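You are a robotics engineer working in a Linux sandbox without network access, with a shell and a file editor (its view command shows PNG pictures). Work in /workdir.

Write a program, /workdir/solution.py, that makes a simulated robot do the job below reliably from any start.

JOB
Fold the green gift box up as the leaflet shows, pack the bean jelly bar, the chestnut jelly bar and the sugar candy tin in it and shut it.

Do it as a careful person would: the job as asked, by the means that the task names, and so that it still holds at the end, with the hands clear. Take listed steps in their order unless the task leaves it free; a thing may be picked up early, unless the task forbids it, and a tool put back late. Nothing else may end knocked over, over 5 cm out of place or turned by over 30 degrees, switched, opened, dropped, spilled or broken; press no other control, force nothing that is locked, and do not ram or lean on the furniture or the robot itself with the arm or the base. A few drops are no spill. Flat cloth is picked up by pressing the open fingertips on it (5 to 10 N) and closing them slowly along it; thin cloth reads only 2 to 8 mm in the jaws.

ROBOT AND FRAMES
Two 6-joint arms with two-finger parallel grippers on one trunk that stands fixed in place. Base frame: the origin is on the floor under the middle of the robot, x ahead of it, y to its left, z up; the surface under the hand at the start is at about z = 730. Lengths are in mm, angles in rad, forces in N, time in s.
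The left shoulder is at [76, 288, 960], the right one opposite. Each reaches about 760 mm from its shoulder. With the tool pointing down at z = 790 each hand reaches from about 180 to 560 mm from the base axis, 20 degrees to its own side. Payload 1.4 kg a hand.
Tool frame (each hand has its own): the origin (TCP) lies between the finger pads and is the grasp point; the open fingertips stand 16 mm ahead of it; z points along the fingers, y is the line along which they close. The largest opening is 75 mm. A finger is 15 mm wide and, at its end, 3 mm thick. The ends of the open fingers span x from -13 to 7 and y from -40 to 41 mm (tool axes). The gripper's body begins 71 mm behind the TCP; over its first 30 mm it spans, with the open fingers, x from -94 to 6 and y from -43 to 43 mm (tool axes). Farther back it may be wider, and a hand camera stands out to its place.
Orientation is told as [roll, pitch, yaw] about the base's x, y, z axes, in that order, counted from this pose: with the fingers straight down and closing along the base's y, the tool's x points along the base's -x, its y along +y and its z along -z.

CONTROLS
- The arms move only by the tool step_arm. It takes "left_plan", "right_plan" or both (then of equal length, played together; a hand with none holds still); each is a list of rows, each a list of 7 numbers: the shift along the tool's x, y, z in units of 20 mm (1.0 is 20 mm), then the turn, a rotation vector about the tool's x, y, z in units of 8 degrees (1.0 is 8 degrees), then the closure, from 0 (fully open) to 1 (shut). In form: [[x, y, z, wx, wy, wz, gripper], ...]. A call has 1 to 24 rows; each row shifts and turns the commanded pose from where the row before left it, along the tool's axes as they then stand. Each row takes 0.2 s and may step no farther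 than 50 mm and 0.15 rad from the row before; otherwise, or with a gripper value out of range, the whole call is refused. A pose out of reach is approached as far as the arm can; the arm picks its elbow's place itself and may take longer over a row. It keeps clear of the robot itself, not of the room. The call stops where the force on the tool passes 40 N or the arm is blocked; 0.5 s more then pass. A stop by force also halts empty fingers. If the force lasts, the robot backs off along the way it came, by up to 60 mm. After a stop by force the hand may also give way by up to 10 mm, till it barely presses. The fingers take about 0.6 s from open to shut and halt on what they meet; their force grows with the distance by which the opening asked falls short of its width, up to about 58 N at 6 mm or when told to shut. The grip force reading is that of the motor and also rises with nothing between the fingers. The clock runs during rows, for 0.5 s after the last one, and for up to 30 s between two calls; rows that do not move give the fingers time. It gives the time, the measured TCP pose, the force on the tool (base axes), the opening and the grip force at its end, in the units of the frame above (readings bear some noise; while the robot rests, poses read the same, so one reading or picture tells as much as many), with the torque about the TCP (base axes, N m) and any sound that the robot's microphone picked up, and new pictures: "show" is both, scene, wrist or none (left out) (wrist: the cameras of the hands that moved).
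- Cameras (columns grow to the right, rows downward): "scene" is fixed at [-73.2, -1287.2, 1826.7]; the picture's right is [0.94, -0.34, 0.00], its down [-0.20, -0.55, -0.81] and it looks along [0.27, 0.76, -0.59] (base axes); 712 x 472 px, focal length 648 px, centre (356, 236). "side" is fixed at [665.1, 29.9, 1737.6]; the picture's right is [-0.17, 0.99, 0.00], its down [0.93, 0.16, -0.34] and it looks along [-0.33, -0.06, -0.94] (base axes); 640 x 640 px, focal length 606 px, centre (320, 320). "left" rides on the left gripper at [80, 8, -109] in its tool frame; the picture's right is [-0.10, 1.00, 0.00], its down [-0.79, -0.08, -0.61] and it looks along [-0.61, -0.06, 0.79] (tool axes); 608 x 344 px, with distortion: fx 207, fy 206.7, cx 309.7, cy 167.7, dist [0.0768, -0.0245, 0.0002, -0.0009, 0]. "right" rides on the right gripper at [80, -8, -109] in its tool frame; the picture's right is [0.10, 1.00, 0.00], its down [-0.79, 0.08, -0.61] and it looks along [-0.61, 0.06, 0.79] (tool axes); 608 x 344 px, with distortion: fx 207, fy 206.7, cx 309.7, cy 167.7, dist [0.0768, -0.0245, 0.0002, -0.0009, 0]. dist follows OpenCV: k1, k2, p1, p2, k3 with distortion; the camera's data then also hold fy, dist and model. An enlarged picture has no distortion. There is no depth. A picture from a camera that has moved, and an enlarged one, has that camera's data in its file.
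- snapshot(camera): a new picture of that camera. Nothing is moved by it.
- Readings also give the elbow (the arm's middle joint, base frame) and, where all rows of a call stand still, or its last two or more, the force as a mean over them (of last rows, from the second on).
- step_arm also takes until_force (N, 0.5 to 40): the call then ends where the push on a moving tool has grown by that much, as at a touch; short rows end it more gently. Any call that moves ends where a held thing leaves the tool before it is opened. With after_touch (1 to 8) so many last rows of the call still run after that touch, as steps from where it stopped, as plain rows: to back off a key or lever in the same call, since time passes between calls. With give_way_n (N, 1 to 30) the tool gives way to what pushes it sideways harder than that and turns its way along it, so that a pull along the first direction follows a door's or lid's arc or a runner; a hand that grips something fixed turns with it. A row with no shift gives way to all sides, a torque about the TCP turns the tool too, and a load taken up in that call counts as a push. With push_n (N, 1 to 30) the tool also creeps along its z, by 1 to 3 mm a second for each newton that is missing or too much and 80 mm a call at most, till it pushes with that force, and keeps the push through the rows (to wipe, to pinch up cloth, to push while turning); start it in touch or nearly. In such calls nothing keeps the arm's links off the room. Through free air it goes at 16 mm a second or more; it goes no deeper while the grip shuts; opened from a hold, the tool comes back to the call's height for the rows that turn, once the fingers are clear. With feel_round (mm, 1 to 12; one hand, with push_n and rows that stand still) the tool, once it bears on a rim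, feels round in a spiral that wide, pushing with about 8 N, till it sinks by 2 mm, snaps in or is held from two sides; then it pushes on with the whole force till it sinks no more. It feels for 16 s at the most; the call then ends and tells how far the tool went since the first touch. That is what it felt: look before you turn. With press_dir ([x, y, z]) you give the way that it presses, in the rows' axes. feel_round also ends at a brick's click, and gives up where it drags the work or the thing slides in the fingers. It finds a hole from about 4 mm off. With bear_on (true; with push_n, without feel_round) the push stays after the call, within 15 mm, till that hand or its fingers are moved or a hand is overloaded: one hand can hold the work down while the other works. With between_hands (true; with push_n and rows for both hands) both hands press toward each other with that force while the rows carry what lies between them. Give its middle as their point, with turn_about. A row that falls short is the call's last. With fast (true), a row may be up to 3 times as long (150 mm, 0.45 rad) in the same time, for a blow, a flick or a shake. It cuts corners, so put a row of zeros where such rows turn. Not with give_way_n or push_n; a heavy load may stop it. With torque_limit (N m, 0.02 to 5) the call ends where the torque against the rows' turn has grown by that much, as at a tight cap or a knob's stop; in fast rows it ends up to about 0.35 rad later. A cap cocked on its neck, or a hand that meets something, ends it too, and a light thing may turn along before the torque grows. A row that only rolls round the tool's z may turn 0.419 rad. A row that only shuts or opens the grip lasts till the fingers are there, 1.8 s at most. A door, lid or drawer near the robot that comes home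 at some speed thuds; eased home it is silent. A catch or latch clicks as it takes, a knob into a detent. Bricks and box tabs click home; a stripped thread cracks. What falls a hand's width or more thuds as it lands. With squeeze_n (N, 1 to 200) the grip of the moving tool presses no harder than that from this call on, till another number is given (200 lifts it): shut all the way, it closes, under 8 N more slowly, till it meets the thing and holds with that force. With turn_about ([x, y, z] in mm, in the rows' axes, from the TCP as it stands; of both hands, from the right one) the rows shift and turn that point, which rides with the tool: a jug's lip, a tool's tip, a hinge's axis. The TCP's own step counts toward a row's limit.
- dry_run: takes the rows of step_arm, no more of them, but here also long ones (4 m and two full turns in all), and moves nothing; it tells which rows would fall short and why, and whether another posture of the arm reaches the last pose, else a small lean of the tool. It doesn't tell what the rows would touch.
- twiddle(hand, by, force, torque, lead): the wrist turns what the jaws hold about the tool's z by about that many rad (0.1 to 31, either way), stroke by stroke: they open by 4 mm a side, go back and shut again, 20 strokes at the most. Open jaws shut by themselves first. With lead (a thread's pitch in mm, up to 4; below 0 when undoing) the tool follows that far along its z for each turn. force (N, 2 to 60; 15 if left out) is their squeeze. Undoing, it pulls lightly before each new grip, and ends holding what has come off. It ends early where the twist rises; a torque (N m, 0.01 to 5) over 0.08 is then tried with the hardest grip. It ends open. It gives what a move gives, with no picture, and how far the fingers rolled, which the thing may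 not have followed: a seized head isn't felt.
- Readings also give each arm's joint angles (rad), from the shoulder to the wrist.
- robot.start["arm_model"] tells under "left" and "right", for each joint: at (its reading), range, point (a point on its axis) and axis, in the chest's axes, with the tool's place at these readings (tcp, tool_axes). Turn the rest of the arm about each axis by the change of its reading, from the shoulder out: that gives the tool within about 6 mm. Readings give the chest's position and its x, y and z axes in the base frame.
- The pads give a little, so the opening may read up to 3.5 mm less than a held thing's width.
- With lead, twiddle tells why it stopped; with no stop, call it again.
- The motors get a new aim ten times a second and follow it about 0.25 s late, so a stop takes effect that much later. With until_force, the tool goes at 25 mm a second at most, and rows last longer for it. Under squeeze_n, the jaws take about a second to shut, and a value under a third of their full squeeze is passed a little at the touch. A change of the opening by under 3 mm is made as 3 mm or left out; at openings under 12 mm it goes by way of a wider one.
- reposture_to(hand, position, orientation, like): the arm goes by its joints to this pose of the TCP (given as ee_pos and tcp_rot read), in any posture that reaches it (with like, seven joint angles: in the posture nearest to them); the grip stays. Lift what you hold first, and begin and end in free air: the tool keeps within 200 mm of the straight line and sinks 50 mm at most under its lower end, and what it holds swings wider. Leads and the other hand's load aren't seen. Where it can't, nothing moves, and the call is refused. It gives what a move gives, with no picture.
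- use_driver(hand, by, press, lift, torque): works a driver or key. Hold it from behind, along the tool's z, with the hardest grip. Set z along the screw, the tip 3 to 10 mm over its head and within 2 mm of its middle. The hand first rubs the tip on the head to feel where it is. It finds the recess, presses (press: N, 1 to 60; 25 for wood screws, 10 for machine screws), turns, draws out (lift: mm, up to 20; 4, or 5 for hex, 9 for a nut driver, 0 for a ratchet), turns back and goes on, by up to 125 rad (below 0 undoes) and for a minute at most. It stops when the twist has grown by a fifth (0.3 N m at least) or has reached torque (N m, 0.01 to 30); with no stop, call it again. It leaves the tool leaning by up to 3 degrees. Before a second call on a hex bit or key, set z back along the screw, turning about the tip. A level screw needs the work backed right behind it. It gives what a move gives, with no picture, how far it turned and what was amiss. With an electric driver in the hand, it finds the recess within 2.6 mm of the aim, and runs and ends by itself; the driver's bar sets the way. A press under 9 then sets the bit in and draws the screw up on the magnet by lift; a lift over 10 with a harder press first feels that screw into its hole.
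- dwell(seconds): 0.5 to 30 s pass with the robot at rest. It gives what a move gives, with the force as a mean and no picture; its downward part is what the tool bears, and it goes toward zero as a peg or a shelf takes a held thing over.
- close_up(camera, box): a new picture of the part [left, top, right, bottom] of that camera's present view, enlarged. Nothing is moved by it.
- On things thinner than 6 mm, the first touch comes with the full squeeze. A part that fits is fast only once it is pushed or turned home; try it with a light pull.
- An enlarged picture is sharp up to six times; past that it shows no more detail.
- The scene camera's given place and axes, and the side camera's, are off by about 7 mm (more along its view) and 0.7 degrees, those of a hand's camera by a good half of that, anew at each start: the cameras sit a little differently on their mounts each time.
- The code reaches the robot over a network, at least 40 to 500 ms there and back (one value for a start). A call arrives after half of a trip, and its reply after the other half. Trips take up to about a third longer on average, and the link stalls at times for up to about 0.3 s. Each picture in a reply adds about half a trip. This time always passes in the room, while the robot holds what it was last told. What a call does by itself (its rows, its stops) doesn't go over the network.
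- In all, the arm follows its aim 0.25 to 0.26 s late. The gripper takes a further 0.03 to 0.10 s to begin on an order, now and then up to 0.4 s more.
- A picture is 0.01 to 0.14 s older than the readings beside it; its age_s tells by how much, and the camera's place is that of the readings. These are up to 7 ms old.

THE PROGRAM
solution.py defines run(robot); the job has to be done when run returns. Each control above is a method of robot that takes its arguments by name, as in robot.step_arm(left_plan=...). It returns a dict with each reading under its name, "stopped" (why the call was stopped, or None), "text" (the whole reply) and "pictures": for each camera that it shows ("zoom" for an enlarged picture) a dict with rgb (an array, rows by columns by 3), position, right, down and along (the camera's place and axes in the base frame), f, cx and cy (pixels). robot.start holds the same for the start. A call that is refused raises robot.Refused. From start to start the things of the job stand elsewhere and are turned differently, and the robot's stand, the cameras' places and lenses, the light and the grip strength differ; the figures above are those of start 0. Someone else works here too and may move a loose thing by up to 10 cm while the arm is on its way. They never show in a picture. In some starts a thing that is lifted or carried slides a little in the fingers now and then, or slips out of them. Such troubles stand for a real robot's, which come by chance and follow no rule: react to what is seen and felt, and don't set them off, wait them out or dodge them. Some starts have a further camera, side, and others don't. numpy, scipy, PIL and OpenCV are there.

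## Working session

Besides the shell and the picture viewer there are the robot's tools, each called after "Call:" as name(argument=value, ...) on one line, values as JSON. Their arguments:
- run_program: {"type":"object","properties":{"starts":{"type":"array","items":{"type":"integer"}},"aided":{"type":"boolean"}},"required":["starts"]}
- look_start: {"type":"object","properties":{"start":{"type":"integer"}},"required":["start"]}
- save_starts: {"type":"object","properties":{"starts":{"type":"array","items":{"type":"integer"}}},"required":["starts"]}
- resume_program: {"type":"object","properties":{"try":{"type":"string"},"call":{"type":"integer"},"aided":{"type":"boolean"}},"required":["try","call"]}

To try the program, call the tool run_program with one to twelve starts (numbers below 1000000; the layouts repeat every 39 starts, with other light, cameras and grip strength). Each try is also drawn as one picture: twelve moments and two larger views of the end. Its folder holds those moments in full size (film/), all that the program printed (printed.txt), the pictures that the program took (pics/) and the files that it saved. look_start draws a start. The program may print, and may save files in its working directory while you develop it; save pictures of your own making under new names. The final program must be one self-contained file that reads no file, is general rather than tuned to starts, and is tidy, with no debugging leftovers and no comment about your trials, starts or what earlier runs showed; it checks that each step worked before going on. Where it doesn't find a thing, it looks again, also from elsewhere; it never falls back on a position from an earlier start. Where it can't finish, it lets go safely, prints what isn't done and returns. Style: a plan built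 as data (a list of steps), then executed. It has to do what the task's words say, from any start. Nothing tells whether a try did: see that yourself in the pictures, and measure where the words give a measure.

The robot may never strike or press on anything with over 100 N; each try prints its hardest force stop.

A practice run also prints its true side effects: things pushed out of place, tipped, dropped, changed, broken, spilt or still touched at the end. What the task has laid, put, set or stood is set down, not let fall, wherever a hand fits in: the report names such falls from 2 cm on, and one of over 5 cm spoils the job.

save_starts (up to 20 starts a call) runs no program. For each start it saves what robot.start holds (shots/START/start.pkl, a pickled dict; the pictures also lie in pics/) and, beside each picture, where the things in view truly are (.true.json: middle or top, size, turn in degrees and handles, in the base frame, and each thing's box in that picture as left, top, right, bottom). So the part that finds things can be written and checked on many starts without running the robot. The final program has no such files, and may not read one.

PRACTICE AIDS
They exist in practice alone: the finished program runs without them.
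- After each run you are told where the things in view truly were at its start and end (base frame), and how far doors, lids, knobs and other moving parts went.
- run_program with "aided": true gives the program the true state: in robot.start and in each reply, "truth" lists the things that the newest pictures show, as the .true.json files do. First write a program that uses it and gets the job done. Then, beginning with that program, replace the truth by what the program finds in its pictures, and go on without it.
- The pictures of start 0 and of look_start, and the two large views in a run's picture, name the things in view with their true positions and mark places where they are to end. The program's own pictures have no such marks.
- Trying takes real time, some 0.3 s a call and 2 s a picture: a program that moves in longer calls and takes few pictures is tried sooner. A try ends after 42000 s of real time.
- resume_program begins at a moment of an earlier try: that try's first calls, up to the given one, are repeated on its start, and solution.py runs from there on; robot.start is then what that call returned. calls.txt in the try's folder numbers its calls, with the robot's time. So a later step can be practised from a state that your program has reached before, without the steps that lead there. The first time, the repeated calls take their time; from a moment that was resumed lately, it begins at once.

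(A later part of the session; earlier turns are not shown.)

```bash
cd /workdir && ls && wc -l src/* dev/*.py && cat mk.sh l.sh w.sh
```

```text
__pycache__
dev
l.sh
mk.sh
mont.py
pics
runs
shots
solution.py
src
start0
tmp
topview.py
v.sh
w.sh
    90 src/a_geom.py
   151 src/b_arm.py
   108 src/c_blank.py
   268 src/d_vision.py
   194 src/e_rig.py
   341 src/f_job.py
    14 dev/clear.py
    15 dev/e1.py
    25 dev/e2.py
    18 dev/e3.py
    20 dev/e4.py
    21 dev/e5.py
    66 dev/harness.py
   100 dev/lib0.py
    61 dev/mock.py
    14 dev/x1.py
    21 dev/x10.py
     7 dev/x11.py
     8 dev/x12.py
    11 dev/x13.py
     8 dev/x14.py
    13 dev/x15.py
    21 dev/x16.py
    23 dev/x17.py
    24 dev/x18.py
    11 dev/x19.py
    13 dev/x2.py
    21 dev/x20.py
     4 dev/x21.py
    18 dev/x3.py
    27 dev/x4.py
    31 dev/x5.py
    40 dev/x6.py
    26 dev/x7.py
    45 dev/x8.py
    11 dev/x9.py
    13 dev/x9a.py
  1902 total
#!/bin/bash
# mk.sh dev/xN.py [ck.pkl]
{ cat src/[a-y]_*.py dev/harness.py; python3 - "$2" <<'PY'
import sys,base64,zlib,pickle
f=sys.argv[1]
print('CK=',repr(base64.b64encode(zlib.compress(open(f,'rb').read())) if f else None))
if f: print('resume at',f.split('/')[1],pickle.load(open(f,'rb'))[0],file=sys.stderr)
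PY
cat $1; } > solution.py; python3 -m py_compile solution.py
#!/bin/bash
# l.sh [panels to hide, e.g. 'LFE|RFE']
sed -E "s/ (${1:-XX})-?[0-9]+(\(-?[0-9]+\))?//g; s/\.0([],])/\1/g" ${R:-$(ls -d runs/* | tail -1)}/log.txt
#!/bin/bash
# w.sh cols width n1 n2 ... : montage of look_N.jpg of the latest run (or $R)
d=${R:-$(ls -d runs/* | tail -1)}; c=$1; w=$2; shift; shift
python3 - $d $c $w "$@" <<'PY'
import sys,glob,cv2,numpy as np
d,c,w=sys.argv[1],int(sys.argv[2]),int(sys.argv[3])
fs=[f'{d}/look_{int(n):03d}.jpg' for n in sys.argv[4:]] or sorted(glob.glob(d+'/look_*.jpg'))
ims=[]
for f in fs:
    i=cv2.imread(f);ims+=np.hsplit(i,i.shape[1]//816) if i.shape[1]%816==0 else [i]
ims=[cv2.resize(i,(w,int(w*.69)),interpolation=cv2.INTER_AREA) for i in ims]
while len(ims)%c: ims.append(ims[0]*0)
cv2.imwrite('tmp/a.png',np.vstack([np.hstack(ims[i:i+c]) for i in range(0,len(ims),c)]))
PY
```

```bash
cd /workdir && cat src/a_geom.py src/b_arm.py src/c_blank.py
```

```text
import re
from collections import namedtuple
from functools import lru_cache
from itertools import product

import cv2
import numpy as np
from scipy.optimize import least_squares
from scipy.spatial import cKDTree
from scipy.spatial.transform import Rotation

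# ---------------------------------------------------------------- geometry

TABLE = 730.0
HANDS = {"left": 1, "right": -1}
DOWN = np.diag([-1.0, 1.0, -1.0])
UP = np.array([0.0, 0.0, 1.0])


def vec(*values):
    return np.array(values, float)


def unit(v):
    return v / np.linalg.norm(v, axis=-1, keepdims=True)


def turn(rotation):
    return cv2.Rodrigues(np.array(rotation, float))[0]


def rotvec(matrix):
    return cv2.Rodrigues(np.ascontiguousarray(matrix))[0].ravel()


def rx(deg):
    return turn([np.radians(deg), 0, 0])


def ry(deg):
    return turn([0, np.radians(deg), 0])


def rz(deg):
    return turn([0, 0, np.radians(deg)])


def wrap(deg, period=360.0):
    return (deg + period / 2) % period - period / 2


def frame(p=(0, 0, 0), R=np.eye(3)):
    T = np.eye(4)
    T[:3, :3], T[:3, 3] = R, p
    return T


def inverse(T):
    return frame(-T[:3, :3].T @ T[:3, 3], T[:3, :3].T)


def carry(T, points):
    return np.asarray(points, float) @ T[:3, :3].T + T[:3, 3]


def about(point, R):
    return frame(point - R @ point, R)


def yaw_of(T):
    return np.degrees(np.arctan2(T[1, 0], T[0, 0]))


def on_table(x, y, yaw=0.0):
    return frame((x, y, TABLE), rz(yaw))


def level(T):
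    return on_table(*T[:2, 3], yaw_of(T))


def inside(polygon, points):
    """Which of the plane points lie within the polygon."""
    a, b = polygon, np.roll(polygon, -1, 0)
    x, y = points[:, :1], points[:, 1:2]
    spans = (a[:, 1] > y) != (b[:, 1] > y)
    cross = a[:, 0] + (y - a[:, 1]) * (b[:, 0] - a[:, 0]) / (b[:, 1] - a[:, 1] + 1e-12)
    return (spans & (x < cross)).sum(1) % 2 == 1


# ---------------------------------------------------------------- the arms

UPPER_ARM, FOREARM, WRIST, BEND = 264.0, 252.24, 74.0, np.radians(13.76)
TOOL = vec(44, 0, 166.3)
JOINT_LOW = np.radians([-140, -86, 25, -84, -84, -114])
JOINT_HIGH = np.radians([140, 116, 170, 84, 84, 114])
CHEST_FRONT, CHEST_BOTTOM = 185.0, 810.0
SHOULDER_TORQUE = 6200.0  # N mm; with more, the shoulder lags so far that the arm counts as blocked
STIFFNESS = vec(80, 80, 80, 10, 10, 10) * 1000.0


def arm_chain(hand, q):
    """The tool's frame, and a point on each joint's axis with that axis."""
    heading = turn([0, 0, q[0]])
    pitch = q[1] + q[2] + q[3]
    along = lambda angle: heading @ vec(np.sin(angle), 0, np.cos(angle))
    foot = vec(60, 300 * HANDS[hand], 960)
    shoulder = foot + 20 * heading[:, 0]
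    elbow = shoulder + UPPER_ARM * along(q[1])
    cuff = elbow + FOREARM * along(q[1] + q[2] - BEND)
    wrist = cuff + WRIST * along(pitch)
    R4 = heading @ turn([0, pitch - np.pi, 0])
    R5 = R4 @ turn([q[4], 0, 0])
    R = R5 @ turn([0, 0, q[5]]) @ DOWN
    points = np.array([foot, shoulder, elbow, cuff, wrist, wrist])
    axes = np.array([heading[:, 2], heading[:, 1], heading[:, 1], heading[:, 1], R4[:, 0], R5[:, 2]])
    return frame(wrist + R @ TOOL, R), points, axes


def forward(hand, q):
    return arm_chain(hand, q)[0]


def backward(hand, T):
    w = carry(T, -TOOL) - vec(60, 300 * HANDS[hand], 960)
    heading = np.arctan2(w[1], w[0])
    pitch, q4, q5 = Rotation.from_matrix(turn([0, 0, -heading]) @ T[:3, :3] @ DOWN).as_euler("YXZ")
    pitch += np.pi
    r, z = np.hypot(w[0], w[1]) - 20 - WRIST * np.sin(pitch), w[2] - WRIST * np.cos(pitch)
    elbow = np.arccos(np.clip((r * r + z * z - UPPER_ARM ** 2 - FOREARM ** 2) / (2 * UPPER_ARM * FOREARM), -1, 1))
    shoulder = np.arctan2(r, z) - np.arctan2(FOREARM * np.sin(elbow), UPPER_ARM + FOREARM * np.cos(elbow))
    return vec(heading, shoulder, elbow + BEND, pitch - shoulder - elbow - BEND, q4, q5)


SAG = np.radians([0, 0.07, 0.04, 0.35, 0.4, 0])
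PLAY = np.radians([0, 0, 0, 0.09, 0.06, 0])
FRICTION = np.radians([0.1, 0.27, 0.22, 0.09, 0.14, 0.15])
TIP = vec(1, 0, 16)
JAWS = 75.0


def droop(hand, q):
    """How far the links hang beyond their motors under their own weight."""
    T, points, axes = arm_chain(hand, q)
    centres = np.vstack([(points[1:4] + points[2:5]) / 2, carry(T, [(-44, 0, -150), (-40, 0, -90)])])
    levers = centres[:, None] - points
    torques = (axes[:, 1] * levers[..., 0] - axes[:, 0] * levers[..., 1]) * np.tri(5, 6, 1)
    torque = vec(1.2, 0.9, 0.45, 0.35, 0.6) @ torques * 0.00981
    return SAG * (torque - vec(0, 8.5, 4.2, 0, 0, 0)) + PLAY * np.tanh(torque / 0.05)


def read_frame(reply, hand):
    return frame(reply[hand + "_ee_pos"], Rotation.from_euler("xyz", reply[hand + "_tcp_rot"]).as_matrix() @ DOWN)


def camera_frame(picture):
    axes = np.array([picture["right"], picture["down"], picture["along"]]).T
    return frame(picture["position"], Rotation.from_matrix(axes).as_matrix())


def corners(xs, ys, zs):
    return np.array([(x, y, z) for x in xs for y in ys for z in zs], float)


HAND_RIM = np.vstack([corners((-94, 7), (-44, 44), (-101, -62)), corners((-75, -13), (-31, 31), (-200, -140)),
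                      corners((95,), (-20, 20), (-135, -95))])


def hand_pieces(gap):
    """The gripper as convex pieces, in tool axes."""
    sections = [((-5, 7), 3, 17), ((-24, 7), 8, -11), ((-60, 7), 26, -52), ((-90, 7), 29, -74)]
    pieces = [corners((-94, 7), (-44, 44), (-101, -62)), corners((-75, -13), (-31, 31), (-200, -101))]
    for s in (-1, 1):
        rings = [corners(xs, (s * gap / 2, s * (gap / 2 + thick)), [z]) for xs, thick, z in sections]
        pieces += [np.vstack(pair) for pair in zip(rings, rings[1:])]
    return pieces


CAMERA_PIECES = [corners((68, 95), (-20, 20), (-128, -98)), corners((-20, 70), (-8, 8), (-150, -125))]


@lru_cache(maxsize=None)
def hand_cloud(gap):
    """Points all through the gripper and its camera, in tool axes."""
    t = np.linspace(0, 1, 7)[:, None, None, None]
    points = np.vstack([(p[:, None] * t + p * (1 - t)).reshape(-1, 3) for p in hand_pieces(gap) + CAMERA_PIECES])
    return points[np.unique(np.round(points / 7), axis=0, return_index=True)[1]]


BALL = unit(np.delete(corners(*[(-1, 0, 1)] * 3), 13, 0))


def arm_cloud(hand, q):
    """Points over the links and the wrist's motors."""
    _, (_, shoulder, elbow, cuff, wrist, _), axes = arm_chain(hand, q)
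    balls = [(centre, 53) for end in (shoulder, cuff) for centre in np.linspace(elbow, end, 9)] + [(elbow, 64)]
    balls += [(centre, 40) for centre in np.linspace(wrist, wrist + 68 * axes[4], 3)]
    return np.vstack([centre + radius * BALL for centre, radius in balls])


def skeleton(hand, q):
    """Points along the links from the elbow to the wrist."""
    points = arm_chain(hand, q)[1]
    return np.vstack([np.linspace(points[2], points[3], 12), np.linspace(points[3], points[4], 4)])


class Arm:
    """One arm, with the errors that lie between its readings and the truth."""

    def __init__(self, hand, reply):
        self.hand = hand
        self.errors = np.zeros(15)  # joint offsets, shift of the foot, shift and turn of the camera
        self.command = read_frame(reply, hand)
        self.read_mount = inverse(self.command) @ camera_frame(reply["pictures"][hand])
        self.heading = np.zeros(6)
        self.adrift = True

    def tool(self, q, errors=None):
        e = self.errors if errors is None else errors
        return frame(e[6:9]) @ forward(self.hand, q + e[:6] + droop(self.hand, q))

    def mount(self, errors=None):
        e = self.errors if errors is None else errors
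        return self.read_mount @ frame(e[9:12], turn(e[12:15]))

    def motors(self, T, force=np.zeros(3), point=TIP):
        """The motor angles that bring the tool to T and make it push with that force at that point."""
        q = backward(self.hand, frame(-self.errors[6:9]) @ T)
        reached, points, axes = arm_chain(self.hand, q)
        torque = np.cross(axes, carry(reached, point) - points) @ force
        q = q - self.errors[:6]
        return q - droop(self.hand, q) + torque * (1 / STIFFNESS + SAG / 1000)

    def room(self, T, force=np.zeros(3), point=TIP):
        """How many degrees the joints are from their limits at T, or how many mm the hand is from the chest."""
        q = np.array([self.motors(T), self.motors(T, force, point)])
        rim = carry(T, HAND_RIM)
        chest = np.maximum(rim[:, 0] - CHEST_FRONT, CHEST_BOTTOM - rim[:, 2])
        return min(np.degrees(np.minimum(q - JOINT_LOW, JOINT_HIGH - q)).min(), chest.min())


# ---------------------------------------------------------------- the blank
# Box frame: origin on the table under the middle of the floor panel, u toward the lid, v to the left.

CARD = 3.0


def mirrored(half):
    return half + [(u, -v) for u, v in reversed(half)]


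def blank_panels():
    """name -> (parent, point on the crease, axis about which it folds up, outline)"""
    panels = {
        "floor": (None, (0, 0), (0, 1), mirrored([(-59.1, 81.5), (59.2, 81.5)])),
        "front wall": ("floor", (-59.1, 0), (0, 1), mirrored([(-100, 83), (-59.1, 83)])),
        "wall top": ("front wall", (-100, 0), (0, 1), mirrored([(-106.9, 78.8), (-100, 79.2)])),
        "inner wall": ("wall top", (-106.9, 0), (0, 1), mirrored(
            [(-146.3, 27), (-149.3, 30), (-149.3, 60), (-146.3, 63.5), (-146.3, 75.7), (-106.9, 78.8)])),
        "back wall": ("floor", (59.2, 0), (0, -1), mirrored([(59.2, 81.5), (100, 81.5)])),
        "lid": ("back wall", (100, 0), (0, -1), mirrored([(100, 77), (208.7, 77)])),
        "lid flap": ("lid", (208.7, 0), (0, -1), mirrored([(208.7, 72.2), (241.3, 60.8)])),
    }
    for name, s in HANDS.items():
        pairs = {
            " side": ("floor", (0, 81.5), (s, 0), [(-55.8, 81.5), (-55.8, 122.7), (55.8, 122.7), (55.8, 81.5)]),
            " front ear": (name + " side", (-55.8, 100), (0, 1),
                           [(-55.8, 84.8), (-109, 84.8), (-109, 110.2), (-89.8, 120.5), (-55.8, 120.5)]),
            " back ear": (name + " side", (55.8, 100), (0, -1),
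                          [(55.8, 120.5), (84.4, 120.5), (103.9, 110.3), (103.9, 84.8), (55.8, 84.8)]),
            " lid wing": ("lid", (150, 77), (s, 0),
                          [(107.3, 77), (108, 83.2), (111.2, 88.5), (119.5, 96.8), (130.2, 103.7),
                           (142.8, 110), (189, 110), (202.4, 77)]),
        }
        for part, (parent, (u, v), axis, outline) in pairs.items():
            panels[name + part] = (parent, (u, s * v), axis, [(a, s * b) for a, b in outline])
    return {name: (parent, vec(*point, CARD / 2), vec(*axis, 0), np.array(outline, float))
            for name, (parent, point, axis, outline) in panels.items()}


PANELS = blank_panels()
NAMES = list(PANELS)
CREASES = NAMES[1:]


def lineage(name):
    return [] if name == "floor" else [name] + lineage(PANELS[name][0])


def panel_frames(box, folds):
    """Where each panel's flat coordinates lie, given the box's frame and the folds in degrees."""
    frames = {"floor": box}
    for name in CREASES:
        parent, point, axis, _ = PANELS[name]
        frames[name] = frames[parent] @ about(point, turn(axis * np.radians(folds[name])))
    return frames


def cut_edges(spacing=3.0):
    """Points along the cut edges of the blank: their panels, flat places and outward normals."""
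    owners, places, normals = [], [], []
    for index, name in enumerate(NAMES):
        outline = PANELS[name][3]
        for a, b in zip(outline, np.roll(outline, -1, 0)):
            count = int(np.linalg.norm(b - a) / spacing)
            if count < 2:
                continue
            points = a + np.outer((np.arange(count) + 0.5) / count, b - a)
            normal = unit(vec(a[1] - b[1], b[0] - a[0]))
            if inside(outline, (a + b)[None] / 2 + 0.5 * normal)[0]:
                normal = -normal
            cut = ~np.any([inside(panel[3], points + 0.5 * normal) for panel in PANELS.values()], 0)
            owners += [index] * cut.sum()
            places += list(points[cut])
            normals += [normal] * cut.sum()
    return np.array(owners), np.array(places), np.array(normals)


EDGE_PANEL, EDGE_PLACE, EDGE_NORMAL = cut_edges()
MIDDLE = vec(46, 0, 0)


def blank_cloud(box, folds):
    """Points all over the card."""
    grid = corners(np.arange(-148, 242, 6), np.arange(-120, 121, 6), [CARD / 2])
    return np.vstack([carry(T, grid[inside(PANELS[name][3], grid[:, :2])]) for name, T in panel_frames(box, folds).items()])


def between(start, goal):
    """Poses of the flat blank as its middle goes straight from one pose to the other and it turns evenly."""
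    a, b, twist = carry(start, MIDDLE), carry(goal, MIDDLE), wrap(yaw_of(goal) - yaw_of(start))
    count = 2 + int(max(abs(twist) / 8, np.linalg.norm(b - a) / 25))
    return [frame(a + (b - a) * t, rz(yaw_of(start) + twist * t)) @ frame(-MIDDLE) for t in np.linspace(0, 1, count)]


def slide_spots(poses):
    """A spot on the blank for each hand that stays within its reach, and apart from the other, in all poses."""
    spots = corners(np.arange(-130, 231, 20), np.arange(-100, 101, 20), [CARD])
    spots = spots[np.any([inside(panel[3], spots[:, :2]) for panel in PANELS.values()], 0)
                  & (np.linalg.norm(spots[:, None, :2] - EDGE_PLACE, axis=2).min(1) > 14)]
    places = np.array([carry(pose, spots)[:, :2] for pose in poses])
    ease = [np.minimum(500 - np.linalg.norm(places - (30, 245 * s), axis=2), places[..., 0] - 280).min(0)
            for s in HANDS.values()]
    apart = (places[:, :, None, 1] - places[:, None, :, 1]).min(0) - 70
    span = np.linalg.norm(spots[:, None] - spots, axis=2)
    score = np.minimum(np.minimum(ease[0][:, None], ease[1]), np.minimum(apart, 30)) + np.minimum(span, 230) / 4
    return spots[list(np.unravel_index(score.argmax(), score.shape))]
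```

```bash
cd /workdir && cat src/d_vision.py
```

```text
# ---------------------------------------------------------------- seeing the blank

class View:
    """A picture freed of distortion, with its camera's frame and the part of it that shows the room."""

    def __init__(self, picture):
        rgb = picture["rgb"]
        self.focal = vec(picture["f"], picture.get("fy") or picture["f"])
        self.centre = vec(picture["cx"], picture["cy"])
        self.camera = camera_frame(picture)
        self.clear = np.ones(rgb.shape[:2], np.float32)
        if picture.get("dist") is not None:
            K = np.vstack([np.c_[np.diag(self.focal), self.centre], [0, 0, 1]])
            maps = cv2.initUndistortRectifyMap(K, vec(*picture["dist"]), None, K, rgb.shape[1::-1], cv2.CV_32FC1)
            rgb, self.clear = (cv2.remap(image, *maps, cv2.INTER_LINEAR) for image in (rgb, self.clear))
        self.clear = cv2.erode(self.clear, np.ones((5, 5), np.uint8), borderValue=0)
        self.rgb = cv2.GaussianBlur(rgb.astype(np.float32), (0, 0), 0.7)
        self.excess = self.rgb[..., 1] - self.rgb[..., 0]
        self.green = self.excess / (self.rgb[..., 1] + self.rgb[..., 0] + 12)
        self.doubt = vec(0.7, 0.7, 0.7, 0.003, 0.003, 0.003)

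    def project(self, points):
        return points[..., :2] / np.maximum(points[..., 2:], 5) * self.focal + self.centre

    def pixels(self, points):
        return self.project(carry(inverse(self.camera), points))

    def rays(self, pixels):
        return np.c_[(pixels - self.centre) / self.focal, np.ones(len(pixels))]

    def hide(self, piece, margin):
        """Mask a convex thing, given by its corners in the base frame."""
        points = carry(inverse(self.camera), piece)
        if points[:, 2].max() > 5:
            hull = cv2.convexHull(self.project(points).astype(np.int32))
            cv2.fillConvexPoly(self.clear, hull, 0)
            cv2.polylines(self.clear, [hull], True, 0, 2 * margin)


def sample(image, pixels):
    grid = pixels.astype(np.float32).reshape(len(pixels), -1, 2)
    values = cv2.remap(image, grid[..., 0], grid[..., 1], cv2.INTER_LINEAR)
    return values.reshape(pixels.shape[:-1] + image.shape[2:])


def card_depth(frames, rays):
    """The depth of the nearest green face along each ray; frames are in camera axes."""
    depth = np.full(len(rays), np.inf)
    for name, T in frames.items():
        eye, directions = inverse(T)[:3, 3], rays @ T[:3, :3]
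        reach = ((CARD if eye[2] > CARD / 2 else 0) - eye[2]) / (directions[:, 2] + 1e-12)
        hit = (reach > 0) & inside(PANELS[name][3], eye[:2] + reach[:, None] * directions[:, :2])
        depth = np.where(hit, np.minimum(depth, reach), depth)
    return depth


Edges = namedtuple("Edges", "panel point normal offset found")


def match_edges(view, camera, frames, reach, chosen=slice(None)):
    """For each cut edge that should show, how many pixels off it the green ends."""
    frames = {name: inverse(camera) @ T for name, T in frames.items()}
    panel = EDGE_PANEL[chosen]
    stack = np.array([frames[name] for name in NAMES])[panel]
    R, origin = stack[:, :3, :3], stack[:, :3, 3]
    upper = -(R[:, :, 2] * origin).sum(1) > CARD / 2
    point = np.einsum("nij,nj->ni", R, np.c_[EDGE_PLACE[chosen], upper * CARD]) + origin
    outward = np.einsum("nij,nj->ni", R[:, :, :2], EDGE_NORMAL[chosen])
    facing = R[:, :, 2] * np.where(upper, 1, -1)[:, None]
    pixel = view.project(point)
    normal = unit((view.project(point + np.cross(outward, facing)) - pixel)[:, ::-1] * (1, -1) + 1e-9)
    breadth = ((view.project(point + outward) - pixel) * normal).sum(1)
    normal *= np.sign(breadth)[:, None]
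    rim = ((view.project(point - CARD * facing) - pixel) * normal).sum(1)
    beyond = card_depth(frames, view.rays(pixel + 3.5 * normal))
    shows = ((point[:, 2] > 20) & (np.abs(breadth) > 0.15)
             & (np.minimum(sample(view.clear, pixel - 3 * normal), sample(view.clear, pixel + 3 * normal)) > 0.99)
             & (card_depth(frames, view.rays(pixel)) > point[:, 2] - 1)
             & (np.isinf(beyond) | (rim > 1.5) & (beyond > point[:, 2] + 8)))
    steps = np.arange(-reach - 2, reach + 2.1, 0.5)
    line = pixel[:, None] + steps[:, None] * normal[:, None]
    excess, green, clear = (sample(image, line) for image in (view.excess, view.green, view.clear))
    drop = excess[:, 2:-6] - excess[:, 6:-2]
    ends = ((green[:, :-8] > 0.13) & (np.minimum(green[:, 6:-2], green[:, 8:]) < 0.65 * green[:, :-8])
            & (drop > 3) & (np.minimum(clear[:, :-8], clear[:, 8:]) > 0.99))
    ends = ends[:, 1:-1] & (drop[:, 1:-1] >= np.maximum(drop[:, :-2], drop[:, 2:]))
    steps = steps[5:-5]
    rows, best = np.arange(len(ends)), np.where(ends, np.abs(steps), np.inf).argmin(1)
    a, b, c = (drop[rows, best + k] for k in range(3))
    offset = steps[best] + 0.25 * (a - c) / np.minimum(a - 2 * b + c, -1e-6)
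    return Edges(*(values[shows] for values in (panel, point, normal, offset, ends[rows, best])))


CARRIED_BY = np.array([[crease in lineage(name) for crease in CREASES] for name in NAMES])
Fit = namedtuple("Fit", "box folds cameras weights hits misses")


def fit_blank(views, box, folds, box_doubt, fold_doubt, reaches):
    """Fit the box's place, its folds and small camera errors to the edges in the views."""
    doubt = np.concatenate([box_doubt, np.radians(fold_doubt)] + [view.doubt for view in views])
    change = np.zeros(len(doubt))

    def state():
        moved = frame(box[:3, 3] + change[:3], turn(change[3:6]) @ box[:3, :3])
        bent = {name: folds[name] + np.degrees(d) for name, d in zip(CREASES, change[6:20])}
        return moved, bent, [view.camera @ frame(d[:3], turn(d[3:]))
                             for view, d in zip(views, change[20:].reshape(-1, 6))]

    for reach in reaches:
        moved, bent, cameras = state()
        frames = panel_frames(moved, bent)
        pivots = np.array([carry(frames[name], PANELS[name][1]) for name in CREASES])
        axes = np.array([frames[name][:3, :3] @ PANELS[name][2] for name in CREASES])
        matches = [match_edges(view, camera, frames, reach) for view, camera in zip(views, cameras)]
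        blocks = []
        for k, (view, camera, edges) in enumerate(zip(views, cameras, matches)):
            point = edges.point[edges.found]
            slope = edges.normal[edges.found] * view.focal / point[:, 2:]
            slope = np.c_[slope, -(slope * point[:, :2]).sum(1) / point[:, 2]]
            place, pull = carry(camera, point), slope @ camera[:3, :3].T
            block = np.zeros((len(point), len(change)))
            block[:, :6] = np.c_[pull, np.cross(place - moved[:3, 3], pull)]
            block[:, 6:20] = ((np.cross(axes, place[:, None] - pivots) * pull[:, None]).sum(2)
                              * CARRIED_BY[edges.panel[edges.found]])
            block[:, 20 + 6 * k:26 + 6 * k] = -np.c_[slope, np.cross(point, slope)]
            blocks.append(block)
        J, offset = np.vstack(blocks), np.concatenate([edges.offset[edges.found] for edges in matches])
        step, scale = np.zeros(len(change)), max(0.5, reach / 5)
        for spread in (4 * scale, 2 * scale, scale, scale):
            weight = 0.1 / (spread ** 2 + (offset - J @ step) ** 2)
            weights = J.T @ (J * weight[:, None])
            step = np.linalg.solve(weights + np.diag(doubt ** -2), J.T @ (weight * offset) - change / doubt ** 2)
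        change += step
    panel = np.concatenate([edges.panel for edges in matches])
    close = np.concatenate([edges.found & (np.abs(edges.offset) < 1.2) for edges in matches])
    hits, misses = (np.bincount(panel[which], minlength=len(NAMES)) for which in (close, ~close))
    return Fit(*state(), weights, hits, misses)


def scan_fold(views, box, folds, crease, angles):
    """The angle of one crease at which the edges that it carries agree best with the views."""
    chosen = CARRIED_BY[EDGE_PANEL, CREASES.index(crease)]
    scores = []
    for angle in angles:
        frames = panel_frames(box, {**folds, crease: angle})
        matches = [match_edges(view, view.camera, frames, 4, chosen) for view in views]
        scores.append(sum(np.where(m.found, 1 - np.abs(m.offset) / 3, -0.5).sum() for m in matches))
    return float(angles[int(np.argmax(scores))])


# ---------------------------------------------------------------- calibration

FINGER_BACK = [(11, 3.9), (5, 4.8), (-2, 6.2), (-10, 7.7), (-20, 11.7), (-30, 16.0), (-40, 20.3), (-48, 23.5)]


def finger_marks(arm, views):
    """Rays to the outline of the open fingers, with the tool points and directions that they measure."""
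    image = np.mean([view.rgb[..., 1] + view.excess for view in views], 0)
    marks = [(vec(6, s * (JAWS / 2 + thick), z), vec(0, s, 0)) for s in (-1, 1) for z, thick in FINGER_BACK]
    marks += [(vec(5, s * (JAWS / 2 + 1.5), 17.3), vec(0, 0, 1)) for s in (-1, 1)]
    steps, found = np.arange(-7, 7, 0.1), []
    for point, direction in marks:
        line = views[0].project(carry(inverse(arm.mount()), point + steps[:, None] * direction))
        profile = cv2.GaussianBlur(sample(image, line), (1, 0), sigmaX=0.1, sigmaY=4).ravel()
        found.append((point, line[5 + np.argmax(profile[10:] - profile[:-10])], direction))
    return found


def calibrate(arms, sightings, box, marks):
    """Find both arms' errors and the box's place from camera poses measured against the flat blank."""
    doubt = np.r_[np.radians([1, 0.7, 0.8, 4, 2.5, 2.5]), 20, 8, 8, 4, 4, 4, np.radians([0.3] * 3)]
    doubt = np.r_[doubt, doubt, 100, 100, 1]

    def placed(x):
        return frame(box[:3, 3] + (x[30], x[31], 0), turn([0, 0, x[32]]) @ box[:3, :3])

    def residuals(x):
        errors = dict(zip(HANDS, (x[:15], x[15:30])))
        parts = []
        for view, relative, root in sightings:
            arm, e = arms[view.hand], errors[view.hand]
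            slip = inverse(placed(x) @ relative) @ arm.tool(view.joints, e) @ arm.mount(e)
            parts.append(root @ np.r_[slip[:3, 3], rotvec(slip[:3, :3])])
        for view, found in marks:
            to_camera = inverse(arms[view.hand].mount(errors[view.hand]))
            point, pixel, direction = (np.array(column) for column in zip(*found))
            along = np.where(direction[:, 2:] > 0, (0, 1, 0), (0, 0, -1) + 0.35 * direction)
            seen = view.project(carry(to_camera, point))
            normal = unit((view.project(carry(to_camera, point + along)) - seen)[:, ::-1] * (1, -1))
            parts.append(((pixel - seen) * normal).sum(1) / 0.4)
        return np.concatenate(parts + [x / doubt])

    start = np.r_[arms["left"].errors, arms["right"].errors, 0, 0, 0]
    result = least_squares(residuals, start, x_scale=doubt, loss="soft_l1", f_scale=2, max_nfev=30)
    arms["left"].errors, arms["right"].errors = result.x[:15], result.x[15:30]
    misfit = np.linalg.norm(result.fun[:6 * len(sightings)].reshape(-1, 6), axis=1)
    return placed(result.x), misfit


# ---------------------------------------------------------------- the table from above

CELL = 4.0
MAP_X, MAP_Y = np.meshgrid(np.arange(40, 1000, CELL), np.arange(-620, 800, CELL), indexing="ij")
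FLAT = dict.fromkeys(CREASES, 0.0)
FIXED = np.full(20, 1e-5)


def from_above(view, image, height):
    """An image of the view laid out on a level plane over the table."""
    points = carry(inverse(view.camera), np.dstack([MAP_X, MAP_Y, np.full_like(MAP_X, TABLE + height)]))
    return sample(image, np.where(points[..., 2:] > 20, view.project(points), -9))


def search_blank(view, folds=FLAT):
    """The likeliest places of the blank, folded like that, in one view, best first."""
    seen = from_above(view, np.where(view.green > 0.13, 1, -1).astype(np.float32) * view.clear, CARD)
    if seen.max() <= 0:
        return []
    sight = vec(np.median(MAP_X[seen > 0]), np.median(MAP_Y[seen > 0]), TABLE) - view.camera[:3, 3]
    outlines = [carry(T, np.pad(PANELS[name][3], ((0, 0), (0, 1)))) for name, T in panel_frames(frame(), folds).items()]
    half, places = 66, []
    seen = np.pad(seen, half)
    for yaw in range(0, 360, 6):
        shape = np.zeros((2 * half + 1,) * 2, np.float32)
        for points in outlines:
            outline = ((points @ rz(yaw).T)[:, :2] - points[:, 2:] * sight[:2] / sight[2]) / CELL + half
            cv2.fillPoly(shape, [np.round(outline[:, ::-1]).astype(np.int32)], 1)
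        scores = cv2.matchTemplate(seen, 2 * shape - cv2.dilate(shape, np.ones((11, 11))), cv2.TM_CCORR)
        cell = np.unravel_index(scores.argmax(), scores.shape)
        places.append((scores[cell], frame((MAP_X[cell], MAP_Y[cell], TABLE), rz(yaw))))
    peaks = [place for k, place in enumerate(places) if place[0] >= max(places[k - 1][0], places[k - 59][0])]
    return [box for _, box in sorted(peaks, key=lambda place: -place[0])[:3]]


def sight_blank(view, boxes):
    """The camera's pose against the flat blank and that pose's weight, or None where no guess fits."""
    view.doubt = vec(20, 20, 20, 0.08, 0.08, 0.08)
    reaches = (30, 24, 20, 16, 12, 8, 6, 4, 3, 3)
    fit = max((fit_blank([view], box, FLAT, FIXED[:6], FIXED[6:], reaches) for box in boxes),
              key=lambda fit: fit.hits.sum() - fit.misses.sum(), default=None)
    if fit is None or fit.hits.sum() < max(70, 4 * fit.misses.sum()):
        return None
    spread = np.linalg.inv(fit.weights[20:, 20:] + np.diag(view.doubt ** -2)) + np.diag([0.4 ** 2] * 3 + [0.002 ** 2] * 3)
    return view, inverse(fit.box) @ fit.cameras[0], np.linalg.cholesky(np.linalg.inv(spread)).T


def trusted(fit):
    return fit.hits.sum() > max(40, 1.8 * fit.misses.sum())


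def track_blank(views, box, folds, loose):
    """Fit the blank where it was, else near there, else wherever the first view shows its shape."""
    def attempt(box, wide):
        bent = dict(folds)
        if wide:
            box = fit_blank(views, box, bent, vec(30, 30, 0.1, 1e-3, 1e-3, 0.3), np.ones(len(CREASES)), (30, 24, 18, 12, 8, 5)).box
        for crease, (low, high) in loose.items():
            bent[crease] = scan_fold(views, box, bent, crease, np.arange(low, high + 1, 4))
        return fit_blank(views, box, bent, vec(6, 6, 0.5, 0.004, 0.004, 0.06), np.full(len(CREASES), 4.0), (10, 7, 5, 3, 3))

    fits = [attempt(level(box), False)]
    if fits[0].hits.sum() < 4 * fits[0].misses.sum():
        fits.append(attempt(level(box), True))
    if not any(map(trusted, fits)):
        fits += [attempt(guess, True) for guess in search_blank(views[0], folds)]
    return max(fits, key=lambda fit: fit.hits.sum() - fit.misses.sum())
```

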